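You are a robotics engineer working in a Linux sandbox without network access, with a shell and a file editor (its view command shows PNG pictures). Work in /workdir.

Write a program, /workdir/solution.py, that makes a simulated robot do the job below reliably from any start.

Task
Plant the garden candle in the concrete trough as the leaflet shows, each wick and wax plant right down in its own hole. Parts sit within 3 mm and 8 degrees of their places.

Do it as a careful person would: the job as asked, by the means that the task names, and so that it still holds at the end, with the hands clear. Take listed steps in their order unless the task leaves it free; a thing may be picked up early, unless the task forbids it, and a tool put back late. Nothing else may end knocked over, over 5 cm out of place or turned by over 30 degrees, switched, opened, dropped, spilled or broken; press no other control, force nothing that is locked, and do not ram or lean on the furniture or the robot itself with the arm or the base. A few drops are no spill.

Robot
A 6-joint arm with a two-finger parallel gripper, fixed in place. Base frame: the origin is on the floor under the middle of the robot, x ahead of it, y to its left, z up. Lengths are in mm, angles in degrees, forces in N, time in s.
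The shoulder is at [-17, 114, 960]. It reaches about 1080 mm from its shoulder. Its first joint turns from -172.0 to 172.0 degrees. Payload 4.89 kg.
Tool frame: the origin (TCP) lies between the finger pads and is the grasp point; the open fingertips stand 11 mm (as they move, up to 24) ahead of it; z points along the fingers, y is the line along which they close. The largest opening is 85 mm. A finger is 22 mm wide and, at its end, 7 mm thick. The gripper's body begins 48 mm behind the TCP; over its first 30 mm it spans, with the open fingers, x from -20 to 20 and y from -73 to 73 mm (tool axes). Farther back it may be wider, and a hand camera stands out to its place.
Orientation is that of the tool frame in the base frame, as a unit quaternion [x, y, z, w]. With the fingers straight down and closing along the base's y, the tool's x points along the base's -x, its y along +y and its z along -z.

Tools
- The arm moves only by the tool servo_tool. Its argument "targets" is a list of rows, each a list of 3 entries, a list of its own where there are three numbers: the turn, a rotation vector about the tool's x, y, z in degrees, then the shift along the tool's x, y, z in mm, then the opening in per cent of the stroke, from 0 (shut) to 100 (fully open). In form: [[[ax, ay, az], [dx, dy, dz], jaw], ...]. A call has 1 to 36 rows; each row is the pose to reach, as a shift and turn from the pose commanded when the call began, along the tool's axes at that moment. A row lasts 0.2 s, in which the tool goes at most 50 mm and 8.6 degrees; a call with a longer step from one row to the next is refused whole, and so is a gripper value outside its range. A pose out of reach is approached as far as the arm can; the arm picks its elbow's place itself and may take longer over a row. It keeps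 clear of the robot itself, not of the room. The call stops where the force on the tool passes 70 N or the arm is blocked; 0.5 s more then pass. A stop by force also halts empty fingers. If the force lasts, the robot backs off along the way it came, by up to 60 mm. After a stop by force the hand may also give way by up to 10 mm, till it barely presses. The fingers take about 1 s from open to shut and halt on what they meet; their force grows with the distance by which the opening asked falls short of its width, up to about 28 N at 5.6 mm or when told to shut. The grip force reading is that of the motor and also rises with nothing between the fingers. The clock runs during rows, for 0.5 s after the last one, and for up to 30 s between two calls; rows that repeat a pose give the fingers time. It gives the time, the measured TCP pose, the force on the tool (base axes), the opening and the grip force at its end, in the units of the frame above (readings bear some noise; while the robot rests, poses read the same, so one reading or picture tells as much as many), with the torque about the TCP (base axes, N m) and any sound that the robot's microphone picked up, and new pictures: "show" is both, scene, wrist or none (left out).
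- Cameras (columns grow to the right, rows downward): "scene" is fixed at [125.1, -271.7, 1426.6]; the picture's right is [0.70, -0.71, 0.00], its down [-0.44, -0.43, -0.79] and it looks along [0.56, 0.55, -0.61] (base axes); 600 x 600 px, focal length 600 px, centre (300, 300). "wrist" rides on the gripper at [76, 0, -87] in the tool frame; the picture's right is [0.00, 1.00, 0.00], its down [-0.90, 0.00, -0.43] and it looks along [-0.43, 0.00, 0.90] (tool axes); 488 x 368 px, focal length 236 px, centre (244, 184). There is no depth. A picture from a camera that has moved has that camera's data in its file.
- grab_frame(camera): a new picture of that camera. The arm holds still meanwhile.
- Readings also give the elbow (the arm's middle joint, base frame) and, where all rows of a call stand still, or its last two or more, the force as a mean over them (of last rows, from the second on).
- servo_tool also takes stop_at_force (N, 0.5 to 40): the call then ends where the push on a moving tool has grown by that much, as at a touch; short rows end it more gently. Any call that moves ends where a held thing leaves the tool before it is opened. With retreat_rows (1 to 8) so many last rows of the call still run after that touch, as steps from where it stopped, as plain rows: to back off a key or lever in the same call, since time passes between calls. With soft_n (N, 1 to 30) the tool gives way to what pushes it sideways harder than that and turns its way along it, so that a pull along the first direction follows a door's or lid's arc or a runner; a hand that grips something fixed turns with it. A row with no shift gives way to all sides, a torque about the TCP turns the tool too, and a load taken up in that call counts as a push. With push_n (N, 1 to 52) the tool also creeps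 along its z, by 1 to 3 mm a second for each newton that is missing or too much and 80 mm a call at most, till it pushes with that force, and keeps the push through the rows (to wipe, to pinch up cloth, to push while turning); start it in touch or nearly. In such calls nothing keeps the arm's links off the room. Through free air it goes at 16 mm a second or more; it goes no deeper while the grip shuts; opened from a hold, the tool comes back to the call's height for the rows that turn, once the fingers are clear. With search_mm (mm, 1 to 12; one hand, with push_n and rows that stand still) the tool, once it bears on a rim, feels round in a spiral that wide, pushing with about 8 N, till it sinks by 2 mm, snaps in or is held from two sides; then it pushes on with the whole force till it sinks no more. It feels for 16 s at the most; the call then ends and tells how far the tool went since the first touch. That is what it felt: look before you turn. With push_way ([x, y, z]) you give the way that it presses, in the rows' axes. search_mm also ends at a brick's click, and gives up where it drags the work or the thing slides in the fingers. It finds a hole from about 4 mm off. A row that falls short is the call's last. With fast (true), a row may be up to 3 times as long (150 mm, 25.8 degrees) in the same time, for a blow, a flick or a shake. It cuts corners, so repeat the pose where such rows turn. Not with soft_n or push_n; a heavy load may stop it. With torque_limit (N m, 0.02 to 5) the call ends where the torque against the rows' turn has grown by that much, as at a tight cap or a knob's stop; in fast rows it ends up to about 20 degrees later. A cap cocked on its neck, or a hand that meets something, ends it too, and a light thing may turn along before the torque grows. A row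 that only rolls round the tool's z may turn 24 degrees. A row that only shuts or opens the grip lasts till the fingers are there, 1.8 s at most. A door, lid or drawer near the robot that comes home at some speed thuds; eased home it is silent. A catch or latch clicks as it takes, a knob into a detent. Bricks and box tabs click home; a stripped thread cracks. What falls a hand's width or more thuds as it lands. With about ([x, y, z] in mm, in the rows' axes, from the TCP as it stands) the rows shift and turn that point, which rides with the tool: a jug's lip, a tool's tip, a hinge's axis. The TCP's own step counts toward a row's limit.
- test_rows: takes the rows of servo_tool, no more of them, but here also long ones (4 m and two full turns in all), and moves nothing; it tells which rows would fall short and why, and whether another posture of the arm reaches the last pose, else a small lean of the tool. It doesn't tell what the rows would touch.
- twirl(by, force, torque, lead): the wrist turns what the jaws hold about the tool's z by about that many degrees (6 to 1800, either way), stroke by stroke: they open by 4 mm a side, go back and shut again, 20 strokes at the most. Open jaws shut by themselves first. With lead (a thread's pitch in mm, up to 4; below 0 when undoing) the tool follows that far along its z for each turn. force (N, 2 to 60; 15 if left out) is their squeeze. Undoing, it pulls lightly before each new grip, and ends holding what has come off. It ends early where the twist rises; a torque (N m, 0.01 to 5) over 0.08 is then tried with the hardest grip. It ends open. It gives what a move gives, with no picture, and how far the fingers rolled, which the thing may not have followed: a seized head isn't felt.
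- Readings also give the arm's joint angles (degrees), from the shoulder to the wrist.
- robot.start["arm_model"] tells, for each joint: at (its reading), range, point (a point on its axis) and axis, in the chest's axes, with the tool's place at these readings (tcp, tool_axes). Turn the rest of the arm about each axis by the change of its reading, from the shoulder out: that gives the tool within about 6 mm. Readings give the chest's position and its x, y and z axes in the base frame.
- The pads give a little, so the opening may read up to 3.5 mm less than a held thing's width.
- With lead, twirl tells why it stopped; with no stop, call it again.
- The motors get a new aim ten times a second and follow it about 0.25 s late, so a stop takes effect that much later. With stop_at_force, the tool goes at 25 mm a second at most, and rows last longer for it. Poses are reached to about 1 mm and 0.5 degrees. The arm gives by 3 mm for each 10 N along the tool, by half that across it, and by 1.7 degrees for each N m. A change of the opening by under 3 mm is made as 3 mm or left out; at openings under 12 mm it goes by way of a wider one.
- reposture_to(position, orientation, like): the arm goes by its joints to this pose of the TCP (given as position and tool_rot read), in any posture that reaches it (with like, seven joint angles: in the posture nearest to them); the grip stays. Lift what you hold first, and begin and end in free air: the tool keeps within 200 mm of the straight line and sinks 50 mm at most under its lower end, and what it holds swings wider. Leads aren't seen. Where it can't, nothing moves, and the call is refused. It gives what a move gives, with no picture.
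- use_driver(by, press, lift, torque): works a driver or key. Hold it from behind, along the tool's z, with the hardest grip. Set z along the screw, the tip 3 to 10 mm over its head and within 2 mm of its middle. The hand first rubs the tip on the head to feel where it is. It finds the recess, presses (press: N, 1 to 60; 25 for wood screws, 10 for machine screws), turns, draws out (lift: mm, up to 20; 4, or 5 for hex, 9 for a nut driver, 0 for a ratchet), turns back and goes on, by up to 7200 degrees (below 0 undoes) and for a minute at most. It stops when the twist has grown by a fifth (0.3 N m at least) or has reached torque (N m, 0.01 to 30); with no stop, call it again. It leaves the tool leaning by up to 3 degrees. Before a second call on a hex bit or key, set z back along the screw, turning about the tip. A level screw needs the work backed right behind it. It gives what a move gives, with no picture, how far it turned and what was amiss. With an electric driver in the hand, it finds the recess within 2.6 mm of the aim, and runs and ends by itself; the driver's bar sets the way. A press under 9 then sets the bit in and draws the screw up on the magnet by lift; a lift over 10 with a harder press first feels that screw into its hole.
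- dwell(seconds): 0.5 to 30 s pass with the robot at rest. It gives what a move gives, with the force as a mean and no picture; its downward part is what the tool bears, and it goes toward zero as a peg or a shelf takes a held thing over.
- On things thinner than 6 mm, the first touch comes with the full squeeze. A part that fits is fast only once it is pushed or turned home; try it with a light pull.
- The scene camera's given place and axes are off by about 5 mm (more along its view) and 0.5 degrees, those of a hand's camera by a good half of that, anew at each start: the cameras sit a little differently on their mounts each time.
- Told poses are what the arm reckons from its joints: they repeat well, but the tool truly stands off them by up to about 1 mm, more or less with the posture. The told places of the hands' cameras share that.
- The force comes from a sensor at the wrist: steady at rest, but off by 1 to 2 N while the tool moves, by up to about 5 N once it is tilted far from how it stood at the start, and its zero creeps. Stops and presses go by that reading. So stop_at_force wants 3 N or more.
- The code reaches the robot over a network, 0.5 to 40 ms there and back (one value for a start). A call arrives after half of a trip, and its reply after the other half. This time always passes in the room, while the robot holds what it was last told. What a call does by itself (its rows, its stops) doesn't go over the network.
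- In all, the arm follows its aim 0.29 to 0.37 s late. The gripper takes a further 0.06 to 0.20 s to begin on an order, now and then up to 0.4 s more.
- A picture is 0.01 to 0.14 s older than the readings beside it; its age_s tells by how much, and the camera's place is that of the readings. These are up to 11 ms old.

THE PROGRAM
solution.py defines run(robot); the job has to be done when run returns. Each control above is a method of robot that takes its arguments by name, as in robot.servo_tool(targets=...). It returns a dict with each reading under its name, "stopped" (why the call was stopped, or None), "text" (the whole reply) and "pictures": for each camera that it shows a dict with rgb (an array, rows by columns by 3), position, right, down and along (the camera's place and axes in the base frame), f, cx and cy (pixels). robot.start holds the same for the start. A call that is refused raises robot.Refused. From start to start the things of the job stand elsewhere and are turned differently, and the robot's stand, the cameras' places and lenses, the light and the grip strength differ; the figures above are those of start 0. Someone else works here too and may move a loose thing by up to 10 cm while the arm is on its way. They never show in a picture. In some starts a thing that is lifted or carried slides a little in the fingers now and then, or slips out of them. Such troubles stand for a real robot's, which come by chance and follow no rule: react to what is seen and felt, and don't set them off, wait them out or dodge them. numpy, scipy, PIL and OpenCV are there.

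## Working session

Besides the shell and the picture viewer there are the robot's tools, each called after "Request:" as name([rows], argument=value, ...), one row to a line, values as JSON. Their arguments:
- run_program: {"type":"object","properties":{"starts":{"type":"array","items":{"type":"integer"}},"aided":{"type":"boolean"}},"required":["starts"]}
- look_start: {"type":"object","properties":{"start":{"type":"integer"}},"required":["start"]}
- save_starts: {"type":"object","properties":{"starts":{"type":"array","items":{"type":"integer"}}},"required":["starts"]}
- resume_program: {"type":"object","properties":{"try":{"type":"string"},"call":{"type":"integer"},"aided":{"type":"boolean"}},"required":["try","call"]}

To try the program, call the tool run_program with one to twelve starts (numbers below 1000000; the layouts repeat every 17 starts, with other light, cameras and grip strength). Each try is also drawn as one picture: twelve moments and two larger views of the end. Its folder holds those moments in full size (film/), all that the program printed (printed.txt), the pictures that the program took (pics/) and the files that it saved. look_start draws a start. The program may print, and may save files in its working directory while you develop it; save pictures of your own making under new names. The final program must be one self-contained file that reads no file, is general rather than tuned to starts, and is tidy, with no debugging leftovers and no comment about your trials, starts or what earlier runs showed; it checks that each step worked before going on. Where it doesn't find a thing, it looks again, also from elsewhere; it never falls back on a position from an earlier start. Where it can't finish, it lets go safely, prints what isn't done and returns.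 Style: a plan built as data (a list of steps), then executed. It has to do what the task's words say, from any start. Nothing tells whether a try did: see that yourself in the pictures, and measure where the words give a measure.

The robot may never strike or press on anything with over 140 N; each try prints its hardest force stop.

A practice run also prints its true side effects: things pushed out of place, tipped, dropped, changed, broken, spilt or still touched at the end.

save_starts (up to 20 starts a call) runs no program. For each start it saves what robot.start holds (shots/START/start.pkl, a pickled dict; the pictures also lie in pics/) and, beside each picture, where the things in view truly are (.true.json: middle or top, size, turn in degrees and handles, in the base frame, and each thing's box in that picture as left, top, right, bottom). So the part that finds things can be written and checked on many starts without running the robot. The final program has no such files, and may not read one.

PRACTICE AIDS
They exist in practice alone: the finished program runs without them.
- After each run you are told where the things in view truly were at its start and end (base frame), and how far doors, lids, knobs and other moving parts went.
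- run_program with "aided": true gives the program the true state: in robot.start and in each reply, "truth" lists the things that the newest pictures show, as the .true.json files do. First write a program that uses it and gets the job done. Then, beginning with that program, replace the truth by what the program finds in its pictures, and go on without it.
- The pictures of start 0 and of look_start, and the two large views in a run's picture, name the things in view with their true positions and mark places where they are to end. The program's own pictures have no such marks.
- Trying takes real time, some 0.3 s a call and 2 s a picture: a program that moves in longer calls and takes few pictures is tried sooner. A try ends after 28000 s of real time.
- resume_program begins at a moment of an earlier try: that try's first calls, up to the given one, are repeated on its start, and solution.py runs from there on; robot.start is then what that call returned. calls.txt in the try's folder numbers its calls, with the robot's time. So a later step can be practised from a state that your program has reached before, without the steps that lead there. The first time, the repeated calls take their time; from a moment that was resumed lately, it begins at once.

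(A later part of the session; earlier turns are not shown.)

```bash
cd /workdir && sed -n 1,470p solution.py
```

```text
"""Plants the garden candle: two wicks and seven wax plants, each right down in its own hole of the trough.

The hand's camera maps the table and is calibrated on the trough's holes. Each part is then found by its colour
and outline, gripped, felt into its hole and pressed home, and its height is checked by touch. A part that lies
awkwardly is first laid down better; one that slips or is moved is looked for again. PLAN, at the end of the
file, lists the steps. Lengths are in mm and angles in degrees, in the base frame unless said otherwise.
"""

import copy
import functools
import itertools

import cv2
import numpy as np
from scipy.optimize import least_squares
from scipy.spatial.transform import Rotation


# ---------------------------------------------------------------- geometry

UP = np.array([0.0, 0.0, 1.0])


def unit(v):
    v = np.asarray(v, float)
    return v / np.maximum(np.linalg.norm(v, axis=-1, keepdims=True), 1e-9)


def turn(axis, degrees):
    """Rotation matrices about a unit axis, for one angle or an array of them."""
    vectors = np.radians(np.asarray(degrees, float))[..., None] * np.asarray(axis, float)
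    flat = Rotation.from_rotvec(vectors.reshape(-1, 3)).as_matrix()
    return flat.reshape(vectors.shape[:-1] + (3, 3))


def heading(azimuth, tilt=90.0):
    """Unit vectors that lean from the vertical by tilt, toward azimuth."""
    a, t = np.broadcast_arrays(np.radians(azimuth), np.radians(tilt))
    return np.stack([np.sin(t) * np.cos(a), np.sin(t) * np.sin(a), np.cos(t)], -1)


def angle_between(a, b):
    return np.degrees(np.arccos(np.clip(np.sum(unit(a) * unit(b), -1), -1, 1)))


def frame_about(axis):
    """A frame whose z is axis and whose y is level."""
    y = np.cross(UP, axis)
    y = unit(y) if np.linalg.norm(y) > 1e-6 else np.array([0.0, 1.0, 0.0])
    return np.stack([np.cross(y, axis), y, axis], 1)


def swing(a, b):
    """The smallest rotation that takes direction a to direction b."""
    return turn(unit(np.cross(a, b)), angle_between(a, b))


class Kinematics:
    """The arm in its elbow-up posture; all methods take arrays of poses."""

    # The joints' ranges, narrowed so that the hand keeps clear of the arm itself.
    LOW = np.array([-168.0, -92.0, 5.0, -62.0, 18.0, -171.0])
    HIGH = np.array([168.0, 109.0, 150.0, 245.0, 143.0, 171.0])

    def __init__(self, start):
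        model = start["arm_model"]
        point, axis = np.array(model["point"]), np.array(model["axis"])
        side = axis[1]
        flat = point - np.outer((point - point[0]) @ side, side)
        self.base = point[0] + np.array(start["chest position"])
        self.upper = np.linalg.norm(flat[3] - flat[0])
        self.fore = np.linalg.norm(flat[4] - flat[3])
        self.offset = (point[5] - point[0]) @ side
        self.wrist = abs((point[6] - point[5]) @ axis[5])
        self.hand = abs((np.array(model["tcp"]) - point[5]) @ axis[6])

    def inverse(self, p, R):
        """Joint angles; not finite where the pose is out of reach."""
        x, z = R[..., 0], R[..., 2]
        w = p - self.hand * z - self.base
        with np.errstate(invalid="ignore"):
            q1 = np.degrees(np.arctan2(w[..., 1], w[..., 0])
                            - np.arcsin(self.offset / np.hypot(w[..., 0], w[..., 1])))
            out, side = heading(q1), heading(q1 + 90)
            u = unit(np.cross(z, side))
            v = w - self.wrist * u
            r, h = np.sum(v * out, -1), v[..., 2]
            q3 = np.arccos((r * r + h * h - self.upper ** 2 - self.fore ** 2)
                           / (2 * self.upper * self.fore))
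        q2 = np.arctan2(r, h) - np.arctan2(self.fore * np.sin(q3), self.upper + self.fore * np.cos(q3))
        q4 = q2 + q3 + np.arctan2(u[..., 2], np.sum(u * out, -1))
        q5 = np.arccos(np.clip(np.sum(z * side, -1), -1, 1))
        q6 = np.arctan2(-np.sum(x * np.cross(z, u), -1), -np.sum(x * u, -1))
        return np.concatenate([q1[..., None], np.degrees(np.stack([q2, q3, q4, q5, q6], -1))], -1)

    def allowed(self, q):
        with np.errstate(invalid="ignore"):
            return np.all((q >= self.LOW) & (q <= self.HIGH), -1)

    def links(self, q):
        """Elbow, end of the forearm, the wrist's two directions and its middle."""
        q1, q2, q3, q4 = np.moveaxis(q[..., :4], -1, 0)
        side = heading(q1 + 90)
        elbow = self.base + self.upper * heading(q1, q2)
        end = elbow + self.fore * heading(q1, q2 + q3)
        u = heading(q1, q2 + q3 - q4 + 90)
        return elbow, end, side, u, end + self.offset * side + self.wrist * u

    def forward(self, q):
        _, _, side, u, middle = self.links(q)
        q5, q6 = np.radians(q[..., 4:5]), np.radians(q[..., 5:6])
        z = np.sin(q5) * np.cross(side, u) + np.cos(q5) * side
        x = -u * np.cos(q6) - np.cross(z, u) * np.sin(q6)
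        return middle + self.hand * z, np.stack([x, np.cross(z, x), z], -1)

    def balls(self, q):
        """Centres and radii of balls that cover the forearm and the wrist."""
        elbow, end, side, u, middle = self.links(q)
        centres = [middle - k * u for k in (25, 55, 85, 118)]
        centres += [end + k * side for k in (60, 100)]
        centres += [end + k * (elbow - end) for k in (-0.02, 0.08, 0.2, 0.32, 0.45, 0.6, 0.8)]
        return np.stack(centres, -2), np.array([52.0] * 4 + [60.0] * 2 + [68.0] * 7)


CAMERA_AT = np.array([76.0, 0.0, -87.0])
CAMERA_SLANT = 25.4
STROKE = 85.0


def fingertip(opening):
    """How far the fingertips stand ahead of the TCP at this opening."""
    return np.sqrt(57.5 ** 2 - (opening / 2 - 5.6) ** 2) - 33.0


@functools.lru_cache(maxsize=None)
def hand_balls(opening):
    """Rows x, y, z, radius (tool frame) of balls that cover the hand."""
    half, tip = opening / 2, fingertip(opening)
    finger = [(x, half + 3.5, tip - z, 3.7) for x in (-7.5, -2.5, 2.5, 7.5)
              for z in (3.5, 8.5, 14, 20, 27, 34)]
    finger += [(x, half + y, tip - 0.7, 0.7) for x in (-10.3, -5, 0, 5, 10.3) for y in (0.7, 6.3)]
    finger += [(x, half + 8.5, tip - z, 4.5) for x in (-3.8, 3.8) for z in (10, 16, 22, 29, 36)]
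    knuckle = np.array([half + 25.5, tip - 51])
    crank = np.array([min(63.0, 53 + 0.3 * opening), -66 - 0.26 * opening])
    hinge = np.array([half + 7.5, tip - 44.5])
    for k in np.linspace(0, 1, 5):
        finger += [(x, *(knuckle + k * (crank - knuckle)), 7.5) for x in (-7, 7)]
        finger += [(x, *(hinge + k * (np.array([13.2, -77.5]) - hinge)), 7.5) for x in (-13, 13)]
    finger += [(x, *(knuckle + hinge) / 2, 7.5) for x in (-7, 7)]
    finger += [(0, 24, -80, 21), (0, 11, -64, 18)]
    balls = finger + [(x, -y, z, r) for x, y, z, r in finger]
    balls += [(28 * np.cos(a), 28 * np.sin(a), -110, 11) for a in np.arange(12) * np.pi / 6]
    balls += [(0, 0, z, 41) for z in (-135, -160, -185, -210, -240, -262)]
    balls += [(x, y, z, 8) for x, z in ((84, -90), (90, -101), (72, -96), (77, -108)) for y in (-7, 7)]
    balls += [(x, y, z, 8) for x, z in ((-49, -90), (-49, -115), (-37, -90)) for y in (-9, 9)]
    balls += [(50, 0, -116, 10), (62, 0, -110, 10)]
    return np.array(balls, float)


class Box:
    def __init__(self, centre, R, half):
        self.centre, self.R, self.half = np.array(centre, float), R, np.array(half, float)
        self.bounds = self.centre + np.outer([-1, 1], np.abs(R) @ self.half)

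    def distance(self, points):
        d = np.abs((points - self.centre) @ self.R) - self.half
        return np.linalg.norm(np.maximum(d, 0), axis=-1) + np.minimum(d.max(-1), 0)

    def entry(self, origin, rays):
        """How far each ray runs before it meets the box (inf where it misses)."""
        o, d = (origin - self.centre) @ self.R, rays @ self.R
        d = np.where(np.abs(d) < 1e-9, 1e-9, d)
        a, b = (-self.half - o) / d, (self.half - o) / d
        near, far = np.minimum(a, b).max(-1), np.maximum(a, b).min(-1)
        return np.where((near < far) & (far > 0), near, np.inf)


# ---------------------------------------------------------------- the arm

class Trouble(Exception):
    """A step did not come out as planned."""


class DeadEnd(Trouble):
    """A part can't be seen or can't be reached."""


class Arm:
    """Moves the tool through poses given in the base frame."""

    def __init__(self, robot):
        self.robot = robot
        self.kin = Kinematics(robot.start)
        self.opening = min(STROKE, robot.start["width"])
        self.note(robot.start)

    def note(self, reply):
        self.reply, self.clock = reply, reply["clock"]
        self.p = np.array(reply["position"], float)
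        self.R = Rotation.from_quat(reply["tool_rot"]).as_matrix()
        self.q = np.delete(np.array(reply["joint angles"], float), 2)
        self.width = reply["width"]
        return reply

    def send(self, poses, **options):
        jaw = float(np.clip(100 * self.opening / STROKE, 0, 100))
        rows = [[Rotation.from_matrix(self.R.T @ R).as_rotvec(degrees=True).tolist(),
                 (self.R.T @ (p - self.p)).tolist(), jaw] for p, R in poses]
        return self.note(self.robot.servo_tool(targets=rows, **options))

    def follow(self, poses, show=False, **options):
        """Runs through close-spaced poses; false if the robot stopped on the way."""
        poses = poses + poses[-1:] * show
        while poses:
            count = 1
            while count < min(len(poses), 36) and (poses[count][1] * self.R).sum() > -0.85:
                count += 1
            now, poses = poses[:count], poses[count:]
            reply = self.send(now, **options, **({"show": "wrist"} if show and not poses else {}))
            if reply["stopped"]:
                return False
            if "out of reach" in reply["text"]:
                raise Trouble("the arm fell short of a pose")
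        return True

    def still(self, rows):
        return [(self.p, self.R)] * rows

    def push(self, newtons, poses, **options):
        """Presses straight down while running through the poses."""
        self.send(poses, push_n=newtons, push_way=(-UP @ self.R).tolist(), **options)

    def line(self, p, R=None, step=25.0):
        """Poses on the straight way to p and R."""
        R = self.R if R is None else R
        vector = Rotation.from_matrix(self.R.T @ R).as_rotvec()
        count = int(max(np.linalg.norm(p - self.p) / step, np.degrees(np.linalg.norm(vector)) / 6)) + 1
        return [(self.p + k * (p - self.p), self.R @ Rotation.from_rotvec(k * vector).as_matrix())
                for k in np.arange(1, count + 1) / count]

    def sweep(self, corners):
        """Poses along straight lines in joint space, slower at the corners."""
        poses = []
        for a, b in zip(corners, corners[1:]):
            p, R = self.kin.forward(np.linspace(a, b, 41))
            shifts = np.linalg.norm(np.diff(p, axis=0), axis=1) / 44
            turns = Rotation.from_matrix(R[:-1].transpose(0, 2, 1) @ R[1:]).magnitude() / np.radians(7.8)
            cost = np.concatenate([[0], np.cumsum(np.maximum(shifts, turns) + 1e-6)])
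            count = int(cost[-1] + 1) + 1
            marks = np.cumsum(np.r_[0.5, np.ones(count - 2), 0.5])
            share = np.interp(marks / marks[-1] * cost[-1], cost, np.linspace(0, 1, 41))
            poses += list(zip(*self.kin.forward(a + share[:, None] * (b - a))))
        return poses

    def grip(self, opening):
        self.opening = opening
        self.follow(self.still(1))


# ---------------------------------------------------------------- pictures

TABLE = 740.0

# Hue, half-width of hue, least and most saturation, with the table top as grey.
COLOURS = {
    "paper": (40, 45, 0.038, 0.115), "wax": (42, 25, 0.095, 0.235), "stem": (42, 40, 0.06, 0.26),
    "wood": (37, 7, 0.22, 0.5), "blue": (218, 15, 0.25, 1), "rose": (342, 24, 0.12, 0.4),
    "brown": (23, 8, 0.36, 0.68), "dark green": (130, 16, 0.2, 1), "light green": (98, 15, 0.25, 1),
    "purple": (273, 28, 0.2, 1), "orange": (22, 10, 0.55, 1), "pink": (342, 17, 0.22, 1),
    "teal": (175, 20, 0.25, 1), "yellow": (47, 9, 0.5, 1),
}
# Colours that pale toward a thing's edge: within so many pixels of it, this saturation is enough.
FRINGES = {"brown": (10, 0.28), "orange": (2, 0.38), "yellow": (1, 0.38)}
PLANT_COLOURS = ("dark green", "light green", "purple", "orange", "pink", "teal", "yellow")


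class Camera:
    """What has been learnt about the hand's camera: its colour cast and its seat."""

    def __init__(self):
        self.gains = np.ones(3, "f4")
        self.mount = np.zeros(6)

    def balance(self, views):
        """Takes the commonest pale colour at table height as grey."""
        x, y = np.meshgrid(np.arange(560, 900, 8), np.arange(-150, 690, 8))
        points = np.stack([x, y, np.full(x.shape, TABLE)], -1)
        found = []
        for view in views:
            rgb, seen = view.sample(cv2.blur(view.rgb, (5, 5)), points)
            low, high = rgb.min(-1), rgb.max(-1)
            found.append(rgb[(seen > 0.9) & (low > 0.75 * high) & (high > 60) & (high < 240)])
        ratios = np.concatenate(found)
        ratios = ratios / ratios[:, 1:2]
        grey = np.percentile(ratios, [[30], [50], [70]], axis=0)[:, 0].diagonal()
        for _ in range(5):
            grey = ratios[np.linalg.norm(ratios - grey, axis=1) < 0.025].mean(0)
        self.gains = (1 / grey).astype("f4")


class View:
    """One picture of the hand's camera."""

    def __init__(self, reply, camera):
        picture = reply["pictures"]["wrist"]
        self.camera, self.time = camera, reply["clock"] - picture.get("age_s", 0)
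        self.posture = np.delete(reply["joint angles"], 2)
        self.rgb = picture["rgb"].astype("f4")
        self.f, self.middle = picture["f"], np.array([picture["cx"], picture["cy"]]) - 0.5
        self.told_at = np.array(picture["position"], float)
        self.told_axes = np.stack([picture["right"], picture["down"], picture["along"]], 1)
        self.seat(np.zeros(6))
        self.free = self.beside_hand(reply)
        self.seat(camera.mount)
        self.masks = {}

    def seat(self, mount):
        self.at = self.told_at + self.told_axes @ mount[:3]
        self.axes = self.told_axes @ Rotation.from_rotvec(mount[3:], degrees=True).as_matrix()

    def shifted(self, offset):
        """The same picture, as if the camera had stood elsewhere."""
        view = copy.copy(self)
        view.at = self.at + offset
        return view

    def beside_hand(self, reply):
        """1 where the picture shows something other than the hand."""
        balls = hand_balls(round(min(reply["width"], STROKE)))
        R = Rotation.from_quat(reply["tool_rot"]).as_matrix()
        pixels, depths = self.project(reply["position"] + balls[:, :3] @ R.T)
        free = np.ones(self.rgb.shape[:2], "f4")
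        for pixel, depth, radius in zip(pixels, depths, balls[:, 3]):
            if depth > 30:
                cv2.circle(free, tuple(int(c) for c in pixel), int((radius + 3) * self.f / depth), 0, -1)
        return free

    def project(self, points):
        local = (points - self.at) @ self.axes
        depth = np.maximum(local[..., 2], 1.0)
        return self.middle + self.f * local[..., :2] / depth[..., None], depth

    def rays(self, pixels):
        flat = (np.asarray(pixels, float) - self.middle) / self.f
        return unit(flat @ self.axes[:, :2].T + self.axes[:, 2])

    def sample(self, image, points):
        """An image's values at a 2D array of points, and whether each point is in view."""
        pixels = np.clip(self.project(points)[0], -9, 9999).astype("f4")
        return [cv2.remap(source, pixels, None, cv2.INTER_LINEAR) for source in (image, self.free)]

    def hsv(self):
        return cv2.cvtColor(cv2.GaussianBlur(self.rgb, (0, 0), 0.7) * self.camera.gains, cv2.COLOR_RGB2HSV)

    def mask(self, colour):
        """Where the picture has this colour."""
        if colour not in self.masks:
            hue, saturation, value = np.moveaxis(self.hsv, -1, 0)
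            middle, half, least, most = COLOURS[colour]
            possible = (np.abs((hue - middle + 180) % 360 - 180) < half) & (value > 22) & (saturation <= most)
            mask = possible & (saturation > least)
            if colour in ("paper", "wax", "stem"):
                mask |= (self.rgb[..., :2].min(-1) > 251) & (saturation < most)
            if colour in FRINGES:
                reach, least = FRINGES[colour]
                mask |= possible & (saturation > least) & (cv2.dilate(mask.astype("u1"), None, iterations=reach) > 0)
            if colour == "brown":
                bore = cv2.morphologyEx(mask.astype("u1"), cv2.MORPH_CLOSE, None, iterations=6) * (value < 55)
                mask |= bore > 0
            self.masks[colour] = mask
        return self.masks[colour]

    def layer(self, *colours):
        """1 where the picture has one of these colours."""
        return functools.reduce(np.logical_or, map(self.mask, colours), 0 * self.free).astype("f4")


# ---------------------------------------------------------------- things that stand about

class Fixture:
    """A thing of known size with a rectangular face of one colour.

    top is the height of that face. Seen from outside a side, the colour ends at height near.
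    """

    YAWS = np.arange(0, 180, 6)
    OPEN_BACK = False

    def __init__(self, name, colour, size, top, near=TABLE):
        self.name, self.colour, self.top, self.near = name, colour, top, near
        self.half = np.array(size) / 2
        self.pose = None

    def place(self, local, pose=None):
        """From the thing's own frame to the base frame."""
        x, y, yaw = self.pose if pose is None else pose
        return np.asarray(local, float) @ turn(UP, yaw).T + [x, y, 0]

    def block(self, centre, half):
        return Box(self.place(centre), turn(UP, self.pose[2]), half)

    def solids(self):
        return [self.block([0, 0, (TABLE + self.top) / 2], [*self.half, (self.top - TABLE) / 2])]

    def outline(self, eye):
        """Points on the face's border as seen from eye, and the way outward (own frame)."""
        points, normals = [], []
        for k, sign in itertools.product((0, 1), (-1, 1)):
            normal, along = sign * np.eye(3)[k], np.eye(3)[1 - k]
            z = self.near if eye @ normal > self.half[k] else self.top
            for t in np.linspace(-0.85, 0.85, int(self.half[1 - k] / 7)):
                points.append(normal * self.half[k] + t * self.half[1 - k] * along + z * UP)
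                normals.append(normal)
        return np.array(points), np.array(normals)

    def guesses(self, views, low, high, count):
        """Poses at which a rectangle of the thing's size fits the colour best."""
        cell = 4.0
        x, y = np.meshgrid(np.arange(low[0], high[0], cell), np.arange(low[1], high[1], cell))
        points = np.stack([x, y, np.full(x.shape, self.top)], -1)
        total, weight = np.zeros((2,) + x.shape, "f4")
        for view in views:
            value, seen = view.sample(view.layer(self.colour), points)
            seen *= 1 - view.sample(view.layer(*self.hidden_by()), points)[0]
            total += seen * (2 * value - 1)
            weight += seen
        vote = total / np.maximum(weight, 1)
        reach = int(np.linalg.norm(self.half + 16) / cell)
        offsets = np.stack(np.meshgrid(*[cell * np.arange(-reach, reach + 1)] * 2), -1)
        scores = []
        for yaw in self.YAWS:
            local = offsets @ turn(UP, yaw)[:2, :2]
            out = (np.abs(local) - self.half).max(-1)
            inside, ring = out < 0, (out > 2) & (out < 14)
            if self.OPEN_BACK:
                ring &= local[..., 1] < self.half[1]
            kernel = (inside / inside.sum() - ring / ring.sum()).astype("f4") / 2
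            scores.append(cv2.filter2D(vote, -1, kernel, borderType=cv2.BORDER_CONSTANT))
        best, yaws = np.max(scores, 0), self.YAWS[np.argmax(scores, 0)]
        for _ in range(count):
            k = np.unravel_index(best.argmax(), best.shape)
            if best[k] < 0.2:
                return
            yield np.array([x[k], y[k], yaws[k]], float)
            best[np.hypot(x - x[k], y - y[k]) < 0.8 * self.half.max()] = 0

    def hidden_by(self):
        return PLANT_COLOURS if self.colour in ("wax", "wood") else ()

    def edges(self, views, pose, span, screens):
        """Points on the border, the way outward and how far out the colour really ends."""
        steps = np.linspace(-span, span, 25)
        rows, looked = [], 0
        for view in views:
            R = turn(UP, pose[2])
            points, normals = self.outline((view.at - [*pose[:2], 0]) @ R)
            points, normals = self.place(points, pose), normals @ R.T
            lines = points[:, None] + steps[:, None] * normals[:, None]
            value, seen = view.sample(view.layer(self.colour), lines)
            seen = (seen - view.sample(view.layer(*self.hidden_by()), lines)[0]).min(1) > 0.9
            rays, ranges = unit(points - view.at), np.linalg.norm(points - view.at, axis=1)
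            seen &= (rays[:, 2] < -0.45) & (ranges < 650)
            for screen in screens:
                seen &= screen.entry(view.at, rays) > ranges
            good = seen & (value[:, :3].mean(1) > 0.8) & (value[:, -3:].mean(1) < 0.2)
            rows.append(np.c_[points, normals, span * (2 * value.mean(1) - 1)][good])
            looked += seen.sum()
        return np.concatenate(rows), looked
```

```bash
cd /workdir && sed -n 470,930p solution.py
```

```text
    def refine(self, views, pose, others):
        """The pose that fits the edges, at how many points they fit, and how many were looked at."""
        screens = [solid for other in others if other is not self for solid in other.solids()]
        for span in (14, 10, 7):
            rows, looked = self.edges(views, pose, span, screens)
            arms, normals, offsets = rows[:, :2] - pose[:2], rows[:, 3:5], rows[:, 6]
            A = np.c_[normals, np.radians(arms[:, 0] * normals[:, 1] - arms[:, 1] * normals[:, 0])]
            fit = least_squares(lambda d: np.r_[A @ d - offsets, 0.3 * d], np.zeros(3), loss="soft_l1")
            pose = pose + fit.x
        return pose, np.sum(np.abs(fit.fun[:-3]) < 3.5), looked

    def locate(self, views, low, high, others):
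        """Searches a region for the thing, beside the others; false if it isn't there."""
        taken = [solid for other in others if other is not self for solid in other.solids()]
        found = []
        for guess in self.guesses(views, low, high, 8):
            if all(solid.distance(np.r_[guess[:2], TABLE + 10]) > 10 for solid in taken):
                pose, count, looked = self.refine(views, guess, others)
                if count > max(0.35 * looked, 12):
                    found.append((count ** 2 / looked, pose))
        if found:
            self.pose = max(found, key=lambda item: item[0])[1]
        return bool(found)


class Leaflet(Fixture):
    """A card that leans back; it is found by the blank strip along its foot."""

    YAWS = np.arange(-135, -44, 3)
    OPEN_BACK = True
    HEIGHT = 292.0
    LEAN = turn([1.0, 0, 0], -25)

    def __init__(self, name):
        super().__init__(name, "paper", (420, 28), TABLE)

    def on_face(self, x, up, behind=0.0):
        return np.array([0, -self.half[1], TABLE]) + self.LEAN @ [x, behind, up]

    def outline(self, eye):
        points = [self.on_face(x, 0) for x in np.linspace(-200, 200, 21)]
        normals = [(0, -1, 0)] * len(points)
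        for side, up in itertools.product((-1, 1), range(20, 200, 20)):
            points.append(self.on_face(side * self.half[0], up))
            normals.append((side, 0, 0))
        return np.array(points), np.array(normals, float)

    def solids(self):
        centre = self.place(self.on_face(0, self.HEIGHT / 2, 30))
        return [Box(centre, turn(UP, self.pose[2]) @ self.LEAN, [self.half[0] + 3, 33, self.HEIGHT / 2 + 5])]


class Trough(Fixture):
    """The concrete trough. Its own x runs to the right as seen from the label, which is at -y."""

    WAX = 781.0
    RIM = 786.0

    def __init__(self, holes):
        super().__init__("trough", "wax", (238, 108), self.WAX, self.RIM)
        self.holes = np.array([(x, y, self.WAX) for x, y in holes])

    def solids(self):
        mid = (TABLE + self.RIM) / 2
        body = self.block([0, 0, (TABLE + self.WAX) / 2], [125, 60, (self.WAX - TABLE) / 2])
        return ([body] + [self.block([0, y, mid], [125, 3, mid - TABLE]) for y in (-57, 57)]
                + [self.block([x, 0, mid], [3, 60, mid - TABLE]) for x in (-122, 122)])

    def hole(self, spot):
        return self.place([*spot, self.WAX])

    @staticmethod
    def dark_disc(view, point):
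        """The middle of the empty hole that a view shows near point, or None."""
        if angle_between(view.at - point, UP) > 52:
            return None
        u, v = np.meshgrid(*[np.arange(-18, 18.1, 0.4)] * 2)
        points = point + np.stack([u, v, 0 * u], -1)
        grey, seen = view.sample(view.rgb.mean(-1), points)
        wax = view.sample(view.layer("wax"), points)[0] * seen
        ground = cv2.morphologyEx(grey, cv2.MORPH_CLOSE, cv2.getStructuringElement(cv2.MORPH_ELLIPSE, (35, 35)))
        dark = np.clip((0.8 - grey / np.maximum(ground, 1)) / 0.25, 0, 1)
        middle = np.zeros(2)
        for radius in (10, 8, 6.5, 6.5):
            away = np.hypot(u - middle[0], v - middle[1])
            weight = dark * (away < radius)
            if weight.sum() < 60:
                return None
            middle = np.array([(weight * u).sum(), (weight * v).sum()]) / weight.sum()
        ring = (away > 7) & (away < 9)
        width = 0.8 * np.sqrt(weight.sum() / np.pi)
        if 6.5 < width < 10.5 and wax[ring].mean() > 0.85 and dark[ring].mean() < 0.05:
            return point + [*middle, 0]
        return None

    def sightings(self, views, pose):
        """Rows of view, hole (own frame) and where that view shows it."""
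        found = [(view, hole, self.dark_disc(view, self.place(hole, pose)))
                 for view in views for hole in self.holes]
        return [row for row in found if row[2] is not None]

    def locate(self, views, low, high, others):
        before = self.pose
        if not super().locate(views, low, high, others):
            return False
        both = [self.pose, self.pose + [0, 0, 180]]
        if before is None:
            self.pose = max(both, key=lambda pose: len(self.sightings(views, pose)))
        else:
            self.pose = max(both, key=lambda pose: np.cos(np.radians(pose[2] - before[2])))
        return True

    def settle(self, views):
        """Corrects the pose by the empty holes; tells how many were seen."""
        rows = self.sightings(views, self.pose)
        if rows:
            holes, seen = np.array([row[1] for row in rows]), np.array([row[2] for row in rows])
            start = self.pose

            def misfit(pose):
                return np.r_[(self.place(holes, pose) - seen)[:, :2].ravel(), (pose - start) * [0.02, 0.02, 0.5]]

            self.pose = least_squares(misfit, start, loss="soft_l1", f_scale=0.4).x
        return len(rows)

    def calibrate(self, views, camera):
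        """Finds how the camera sits on its mount from the holes; tells the misfit in pixels."""
        for _ in range(3):
            rows = [(view, hole, view.project(point)[0]) for view, hole, point in self.sightings(views, self.pose)]
            if len(rows) < 12:
                return np.inf

            def misfit(x):
                for view in views:
                    view.seat(x[:6])
                errors = [view.project(self.place(hole, x[6:]))[0] - pixel for view, hole, pixel in rows]
                return np.r_[np.ravel(errors), x[:3] / 8, x[3:6] / 1.2]

            x = least_squares(misfit, np.r_[camera.mount, self.pose], loss="soft_l1", f_scale=0.4).x
            error = np.sqrt(np.mean(misfit(x) ** 2))
            camera.mount, self.pose = x[:6], x[6:]
        return error


def table_edges(views):
    """The x of the table's front edge, where grey begins, and the y of its dark left edge."""
    x, y = np.meshgrid(np.arange(280.0, 1000, 2), np.arange(0.0, 950, 2))
    points = np.stack([x, y, np.full(x.shape, TABLE)], -1)
    grey, count, groove, grooves = np.zeros((4,) + x.shape)
    for view in views:
        pale, seen = view.sample((view.hsv[..., 1] < 0.07).astype("f4"), points)
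        grey += pale * seen
        count += seen
        light = np.log(view.sample(view.hsv[..., 2], points)[0] + 5)
        whole = np.minimum(np.roll(seen, 10, 0), np.roll(seen, -10, 0)) * pale > 0.9
        groove += whole * (np.minimum(np.roll(light, 10, 0), np.roll(light, -10, 0)) - light)
        grooves += whole
    near = y[:, 0] < 650
    share = grey[near].sum(0) / np.maximum(count[near].sum(0), 1)
    front = x[0, np.argmax(np.convolve(share, [1] * 10 + [-1] * 10, "same")[15:-15]) + 15]
    top = (x[0] > front + 20) & (x[0] < front + 420)
    depth = groove[:, top].sum(1) / (grooves[:, top].sum(1) + 100)
    return front, y[np.argmax(depth * (y[:, 0] > 600)), 0]


# ---------------------------------------------------------------- wicks and wax plants

STEM, STEM_RADIUS = 13.0, 3.8
AROUND = heading(np.arange(0, 360, 22.5))


class Shape:
    """A body of revolution, given as (height above the foot, radius) rows."""

    def __init__(self, rows):
        self.rows = np.array(rows, float)
        self.points = np.concatenate([radius * AROUND + z * UP for z, radius in self.rows])
        self.radius, self.top = self.rows[:, 1].max(), self.rows[-1, 0]
        corners = np.vstack([[self.rows[0, 0], 0], self.rows, [self.top, 0]])
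        self.normals = unit(np.diff(corners, axis=0) @ [[0, 1], [-1, 0]])
        self.offsets = np.sum(self.normals * corners[1:], 1)

    def grown(self, margin):
        return Shape(self.rows + np.c_[np.linspace(-margin, margin, len(self.rows)), np.full(len(self.rows), margin)])

    def distance(self, local):
        """For points given as (height, distance from the axis)."""
        return (local @ self.normals.T - self.offsets).max(-1)


def scaled(rows, radius):
    return Shape([(z, share * radius) for z, share in rows])


class Kind:
    """outline is what a picture shows and hull what a finger meets. grips are the heights at which
    the sides are straight, rests the tilts at which it lies still, depth how far it enters its hole."""

    def __init__(self, radius, outline, hull, grips, rests, depth=STEM):
        self.outline, self.hull = scaled(outline, radius), scaled(hull, radius)
        self.width = 2 * radius - 0.7
        self.grips, self.rests, self.depth = grips, rests, depth


def rosette(radius):
    return Kind(radius, [(13.2, 0.77), (25, 0.92), (31, 0.78), (40.3, 0.33)],
                [(13, 0.82), (19, 1), (27, 1), (39, 0.38)], [23], [48, 90, 135])


BLOOM = Kind(17, [(13.3, 0.78), (26, 0.87), (32, 0.63), (39, 0.2)],
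             [(13, 0.82), (19, 1), (27, 1), (39, 0.38)], [23], [62, 90, 131])
ROUND = Kind(17, [(14, 0.78), (21, 0.96), (36, 0.93), (45, 0.45)],
             [(13, 0.78), (20, 1), (33, 1), (48, 0.38)], [27], [90, 121])
TALL = Kind(12, [(14, 0.78), (21, 0.87), (65.5, 0.85), (69, 0.53)],
            [(13, 0.85), (19, 1), (62, 1), (71, 0.45)], [38, 52], [90])
WICK = Kind(4, [(0, 0.85), (52, 0.85)], [(z, 1) for z in (0, 13, 26, 39, 52)], [37, 28], [90], depth=15)


class Part:
    """A wick or a plant. foot is the end that goes into the hole; axis points away from it."""

    STALK = Shape([(0, STEM_RADIUS), (STEM, STEM_RADIUS)])

    def __init__(self, name, colour, kind, spot):
        self.name, self.colour, self.kind, self.spot = name, colour, kind, spot
        self.outline, self.hull = kind.outline, kind.hull
        self.has_stem = self.hull.rows[0, 0] > 0
        self.points = np.concatenate([self.hull.points, self.STALK.points])
        heights = np.linspace(self.outline.rows[0, 0], self.outline.top)
        self.middle = np.average(heights, weights=np.interp(heights, *self.outline.rows.T) ** 2)
        self.reach = self.hull.top / 2 + 10
        self.foot = self.axis = self.last_seen = None
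        self.drift, self.time = np.zeros(3), 0.0
        self.planted = False

    def put(self, foot, axis):
        """Notes that the part lies still in this pose; None stands for unknown."""
        self.foot, self.axis, self.drift = foot, axis, np.zeros(3)

    @property
    def centre(self):
        return self.foot + self.middle * self.axis

    @property
    def bounds(self):
        ends = self.foot + np.outer([0, self.hull.top], self.axis)
        return np.array([ends.min(0) - self.hull.radius, ends.max(0) + self.hull.radius])

    def advance(self, time):
        """Carries the pose on to this time; it changes only for a part that creeps."""
        self.foot, self.time = self.foot + (time - self.time) * self.drift, time

    def keeping_pace(self, views):
        """The views as a camera that crept along with the part would have had them."""
        return [view.shifted((self.time - view.time) * self.drift) for view in views]

    def measure_drift(self, first, second):
        """Sets how fast the part creeps, from two pictures taken from one place."""
        offsets = np.stack(np.meshgrid(*[np.arange(-60.0, 61)] * 2, 0), -1)[:, :, 0]
        near = np.linalg.norm(offsets, axis=-1) < self.reach + 12
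        points = self.centre + (first.time - self.time) * self.drift + offsets
        (a, seen_a), (b, seen_b) = (view.sample(view.layer(self.colour), points) for view in (first, second))
        a, b = (mask * near * seen_a * seen_b for mask in (a, b))
        shift = np.tensordot(b / (b.sum() + 1) - a / (a.sum() + 1), offsets)
        drift = shift / (second.time - first.time)
        self.drift = drift * (0.6 < np.linalg.norm(drift) < 6)

    def lowest(self, axis):
        """How far the part reaches below its foot when it points along axis."""
        z, radius = np.vstack([self.hull.rows, self.STALK.rows]).T
        return np.max(radius * np.hypot(*axis[:2]) - z * axis[2])

    def distance(self, points):
        along = (points - self.foot) @ self.axis
        across = np.linalg.norm(points - self.foot - along[..., None] * self.axis, axis=-1)
        local = np.stack([along, across], -1)
        return np.minimum(self.hull.distance(local), self.STALK.distance(local))

    def guesses(self, views, solids, decoys, region, around):
        """Places where several views agree on a spot of the part's colour and size, the likeliest first."""
        spots, points = [], []
        for view in views:
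            size = self.outline.radius * view.f * -view.axes[2, 2] / (view.at[2] - TABLE - 20)
            layer = view.layer(self.colour) * view.free
            spot = cv2.GaussianBlur(layer, (0, 0), 0.45 * size) - 1.2 * cv2.GaussianBlur(layer, (0, 0), 1.6 * size)
            spots.append(spot)
            peaks = np.argwhere((spot > 0.15) & (spot >= cv2.dilate(spot, np.ones((5, 5)))))
            rays = view.rays(peaks[:, ::-1])
            rays = rays[rays[:, 2] < -0.3]
            for z in np.arange(TABLE + min(self.outline.radius, 11), TABLE + 85, 3):
                points.append(view.at + rays * (z - view.at[2]) / rays[:, 2:])
        points = np.concatenate(points)
        points = points[np.all((points[:, :2] > region[0] + 5) & (points[:, :2] < region[1]), 1)][:30000]
        if not len(points):
            return
        total, count = np.zeros((2, len(points)))
        for view, spot in zip(views, spots):
            value, seen = (a[0] for a in view.sample(spot, points[None]))
            rays, ranges = unit(points - view.at), np.linalg.norm(points - view.at, axis=1)
            for solid in solids:
                seen *= solid.entry(view.at, rays) > ranges
            for decoy in decoys:
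                value *= np.where(np.isfinite(decoy.entry(view.at, rays)), 0.3, 1)
            total += seen * (np.maximum(value, 0) - 0.1)
            count += seen
        scores = total / (count + 0.7) - 0.0006 * (points[:, 2] - TABLE)
        scores *= (scores > 0.03) / (1 + np.sum((points[:, :2] - around) ** 2, 1) / 350 ** 2)
        while scores.max() > 0:
            best = points[scores.argmax()]
            yield best
            scores[np.linalg.norm(points - best, axis=1) < 30] = 0


class Sighting:
    """Cut-outs of several views round a part, to compare with its outline."""

    CELLS = 52
    WAYS = np.radians(np.arange(0, 360, 15))

    def __init__(self, part, views, centre, axis, solids, decoys):
        self.part = part
        self.cell = 2 * part.reach / self.CELLS + 0.2
        fine = (np.arange(2 * self.CELLS) - self.CELLS + 0.5) * self.cell / 2
        fine = np.stack(np.meshgrid(fine, fine), -1).astype("f4")
        self.grid = self.shrink(fine)
        rows = [self.cut(view, fine, centre, axis, solids, decoys) for view in views]
        self.eyes, self.frames, self.body, self.stem, self.weight, self.plain = map(np.array, zip(*rows))
        self.ranges = np.linalg.norm(self.eyes - centre, axis=1)
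        self.floor = max([solid.bounds[1, 2] for solid in solids if solid.bounds[1, 2] < TABLE + 45
                          and solid.distance(np.r_[centre[:2], TABLE + 5]) < 0], default=-np.inf)

    def shrink(self, image):
        small = cv2.resize(image, (self.CELLS, self.CELLS), interpolation=cv2.INTER_AREA)
        return small.reshape(self.CELLS ** 2, *image.shape[2:])

    def cut(self, view, fine, centre, axis, solids, decoys):
        part = self.part
        frame = frame_about(unit(centre - view.at))
        points = centre + fine @ frame[:, :2].T
        body, seen = view.sample(view.layer(part.colour), points)
        others = np.maximum(view.sample(view.layer(*PLANT_COLOURS), points)[0] - body, 0)
        pale = view.sample(view.layer("stem"), points)[0]
        pale = cv2.morphologyEx(pale, cv2.MORPH_OPEN, np.ones((4, 4)))
        body, weight = self.shrink(body), self.shrink(seen * (1 - others))
        rays = unit(centre + self.grid @ frame[:, :2].T - view.at)
        depth = np.linalg.norm(centre - view.at)
        if axis is not None:
            slant, toward = rays @ axis, centre - view.at
            along = (rays @ toward * slant - toward @ axis) / np.maximum(1 - slant ** 2, 0.02)
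            depth = rays @ toward + slant * np.clip(along, -part.middle, part.outline.top - part.middle)
        plain = np.ones(len(rays))
        for solid in solids:
            entry = solid.entry(view.at, rays)
            weight = weight * (entry > depth - 2)
            plain *= ~np.isfinite(entry) | (solid.bounds[1, 2] < TABLE + 30)
        for decoy in decoys:
            weight = weight * (1 - body * np.isfinite(decoy.entry(view.at, rays)))
        return view.at, frame, body, self.shrink(pale), weight, plain

    def cover(self, shape, foot, axis):
        """How far each cell of each cut-out is covered by the shape."""
        points = foot + np.concatenate([np.outer([0, shape.top], axis), shape.points @ frame_about(axis).T])
        if axis[2] > 0.94:
            points[:, 2] = np.maximum(points[:, 2], self.floor)
        local = (points - self.eyes[:, None]) @ self.frames
        flat = (self.ranges[:, None, None] * local[..., :2] / local[..., 2:]).astype("f4")
        run = flat[:, 1] - flat[:, 0]
        angles = np.arctan2(run[:, 1], run[:, 0])[:, None] + self.WAYS
        ways = np.stack([np.cos(angles), np.sin(angles)], -1).astype("f4")
        support = (ways @ flat[:, 2:].transpose(0, 2, 1)).max(-1, keepdims=True)
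        outside = (ways @ self.grid.T - support).max(1)
        return np.clip(0.5 - outside / (1.6 * self.cell), 0, 1)

    def draw(self, centre, axis):
        foot = centre - self.part.middle * axis
        body = self.cover(self.part.outline, foot, axis)
        if not self.part.has_stem:
            return body, 0 * body
        stem = self.cover(Part.STALK, foot, axis)
        facing = unit(self.eyes - foot - STEM * axis) @ axis
        front = np.clip(0.5 - facing / 0.1, 0, 1)[:, None]
        return body * (1 - front * stem), stem * (1 - (1 - front) * body)

    def misfit(self, centre, axis):
        body, stem = self.draw(centre, axis)
        pale = np.maximum(self.plain, body) * self.part.has_stem
        return np.concatenate([(body - self.body) * self.weight, (stem - self.stem) * self.weight * pale], 1).ravel()

    def overlaps(self, centre, axis):
        """For each view, how well outline and colour agree (0 to 1), and how much of the outline is seen."""
        body = self.draw(centre, axis)[0]
        near = self.cover(self.part.outline.grown(5), centre - self.part.middle * axis, axis)
        both = (np.minimum(body, self.body) * self.weight).sum(1)
        either = (np.maximum(body, self.body * near) * self.weight).sum(1)
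        return both / (either + 1), (body * self.weight).sum(1) / (body.sum(1) + 1)

    def fit(self, centre, axis, free=5):
        """The nearest pose that fits best, and its cost. Of x, y, z and the two tilts, so many are free."""
        frame = frame_about(axis)
        stiffness = np.where(np.arange(5) < free, [0.03, 0.03, 0.03, 0.02, 0.02], 99)

        def pose(x):
            return centre + x[:3], unit(frame @ [x[3] / 25, x[4] / 25, 1])

        def misfit(x):
            middle, way = pose(x)
            gap = middle[2] - self.part.middle * way[2] - self.part.lowest(way) - TABLE
            return np.r_[self.misfit(middle, way), stiffness * x, 1.5 * min(gap, 0)]

        x, errors = np.zeros(5), misfit(np.zeros(5))
        for _ in range(14):
            J = np.stack([misfit(x + d) - errors for d in 0.4 * np.eye(5)], 1) / 0.4
            step = -np.linalg.solve(J.T @ J, J.T @ errors)
            tries = [(x + k * step, misfit(x + k * step)) for k in (1, 2.5, 6)]
            better, new = min(tries, key=lambda item: item[1] @ item[1])
            if new @ new > errors @ errors - 0.02:
                break
            x, errors = better, new
        return *pose(x), errors @ errors

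    def fit_upright(self, centre):
        """A wick's height is hard to see, but it stands either down in a hole or on top."""
        part = self.part
        if part.has_stem:
            return self.fit(centre, UP, free=3)
        down, on_top = (self.fit(np.r_[centre[:2], max(z, TABLE) + part.middle], UP, free=2)
                        for z in (self.floor - part.kind.depth, self.floor))
        return down if down[2] < 1.4 * on_top[2] else on_top

    def blob(self, centre):
        """The point at which the cut-outs agree that the colour is centred."""
        colour = self.body * self.weight * (np.linalg.norm(self.grid, axis=1) < self.part.reach + 3)
        middles = colour @ self.grid / (colour.sum(1, keepdims=True) + 1)
        trust = np.minimum(colour.sum(1) / 40, 1)[:, None, None]
        rows = (trust * self.frames[:, :, :2].transpose(0, 2, 1)).reshape(-1, 3)
        return centre + np.linalg.solve(rows.T @ rows + 0.02 * np.eye(3), rows.T @ (trust[:, 0] * middles).ravel())

    def search(self, guess, known=None):
        """The best upright fit and the best of all others; known is an axis to try at the guess itself."""
        centre = self.blob(guess)
        k = np.arange(140)
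        axes = heading(137.508 * k, np.degrees(np.arccos(1 - (2 * k + 1) / len(k))))
        axes = axes if self.part.has_stem else axes[:len(k) // 2]
        costs = np.array([np.sum(self.misfit(centre, axis) ** 2) for axis in axes])
        fits = [] if known is None else [self.fit(guess, known)]
        for _ in range(5):
            axis = axes[costs.argmin()]
            fits.append(self.fit(centre, axis))
            costs[angle_between(axes, axis) < 40] = np.inf
        uprights = [self.fit_upright(start) for start in (centre, guess)]
        return [min(some, key=lambda fit: fit[2]) for some in (uprights, fits)]


# ---------------------------------------------------------------- the scene

class Scene:
    """Where everything is, as far as the pictures have shown it."""

    DEEP, LONG = 700.0, 1600.0
    ENOUGH = 30.0
```

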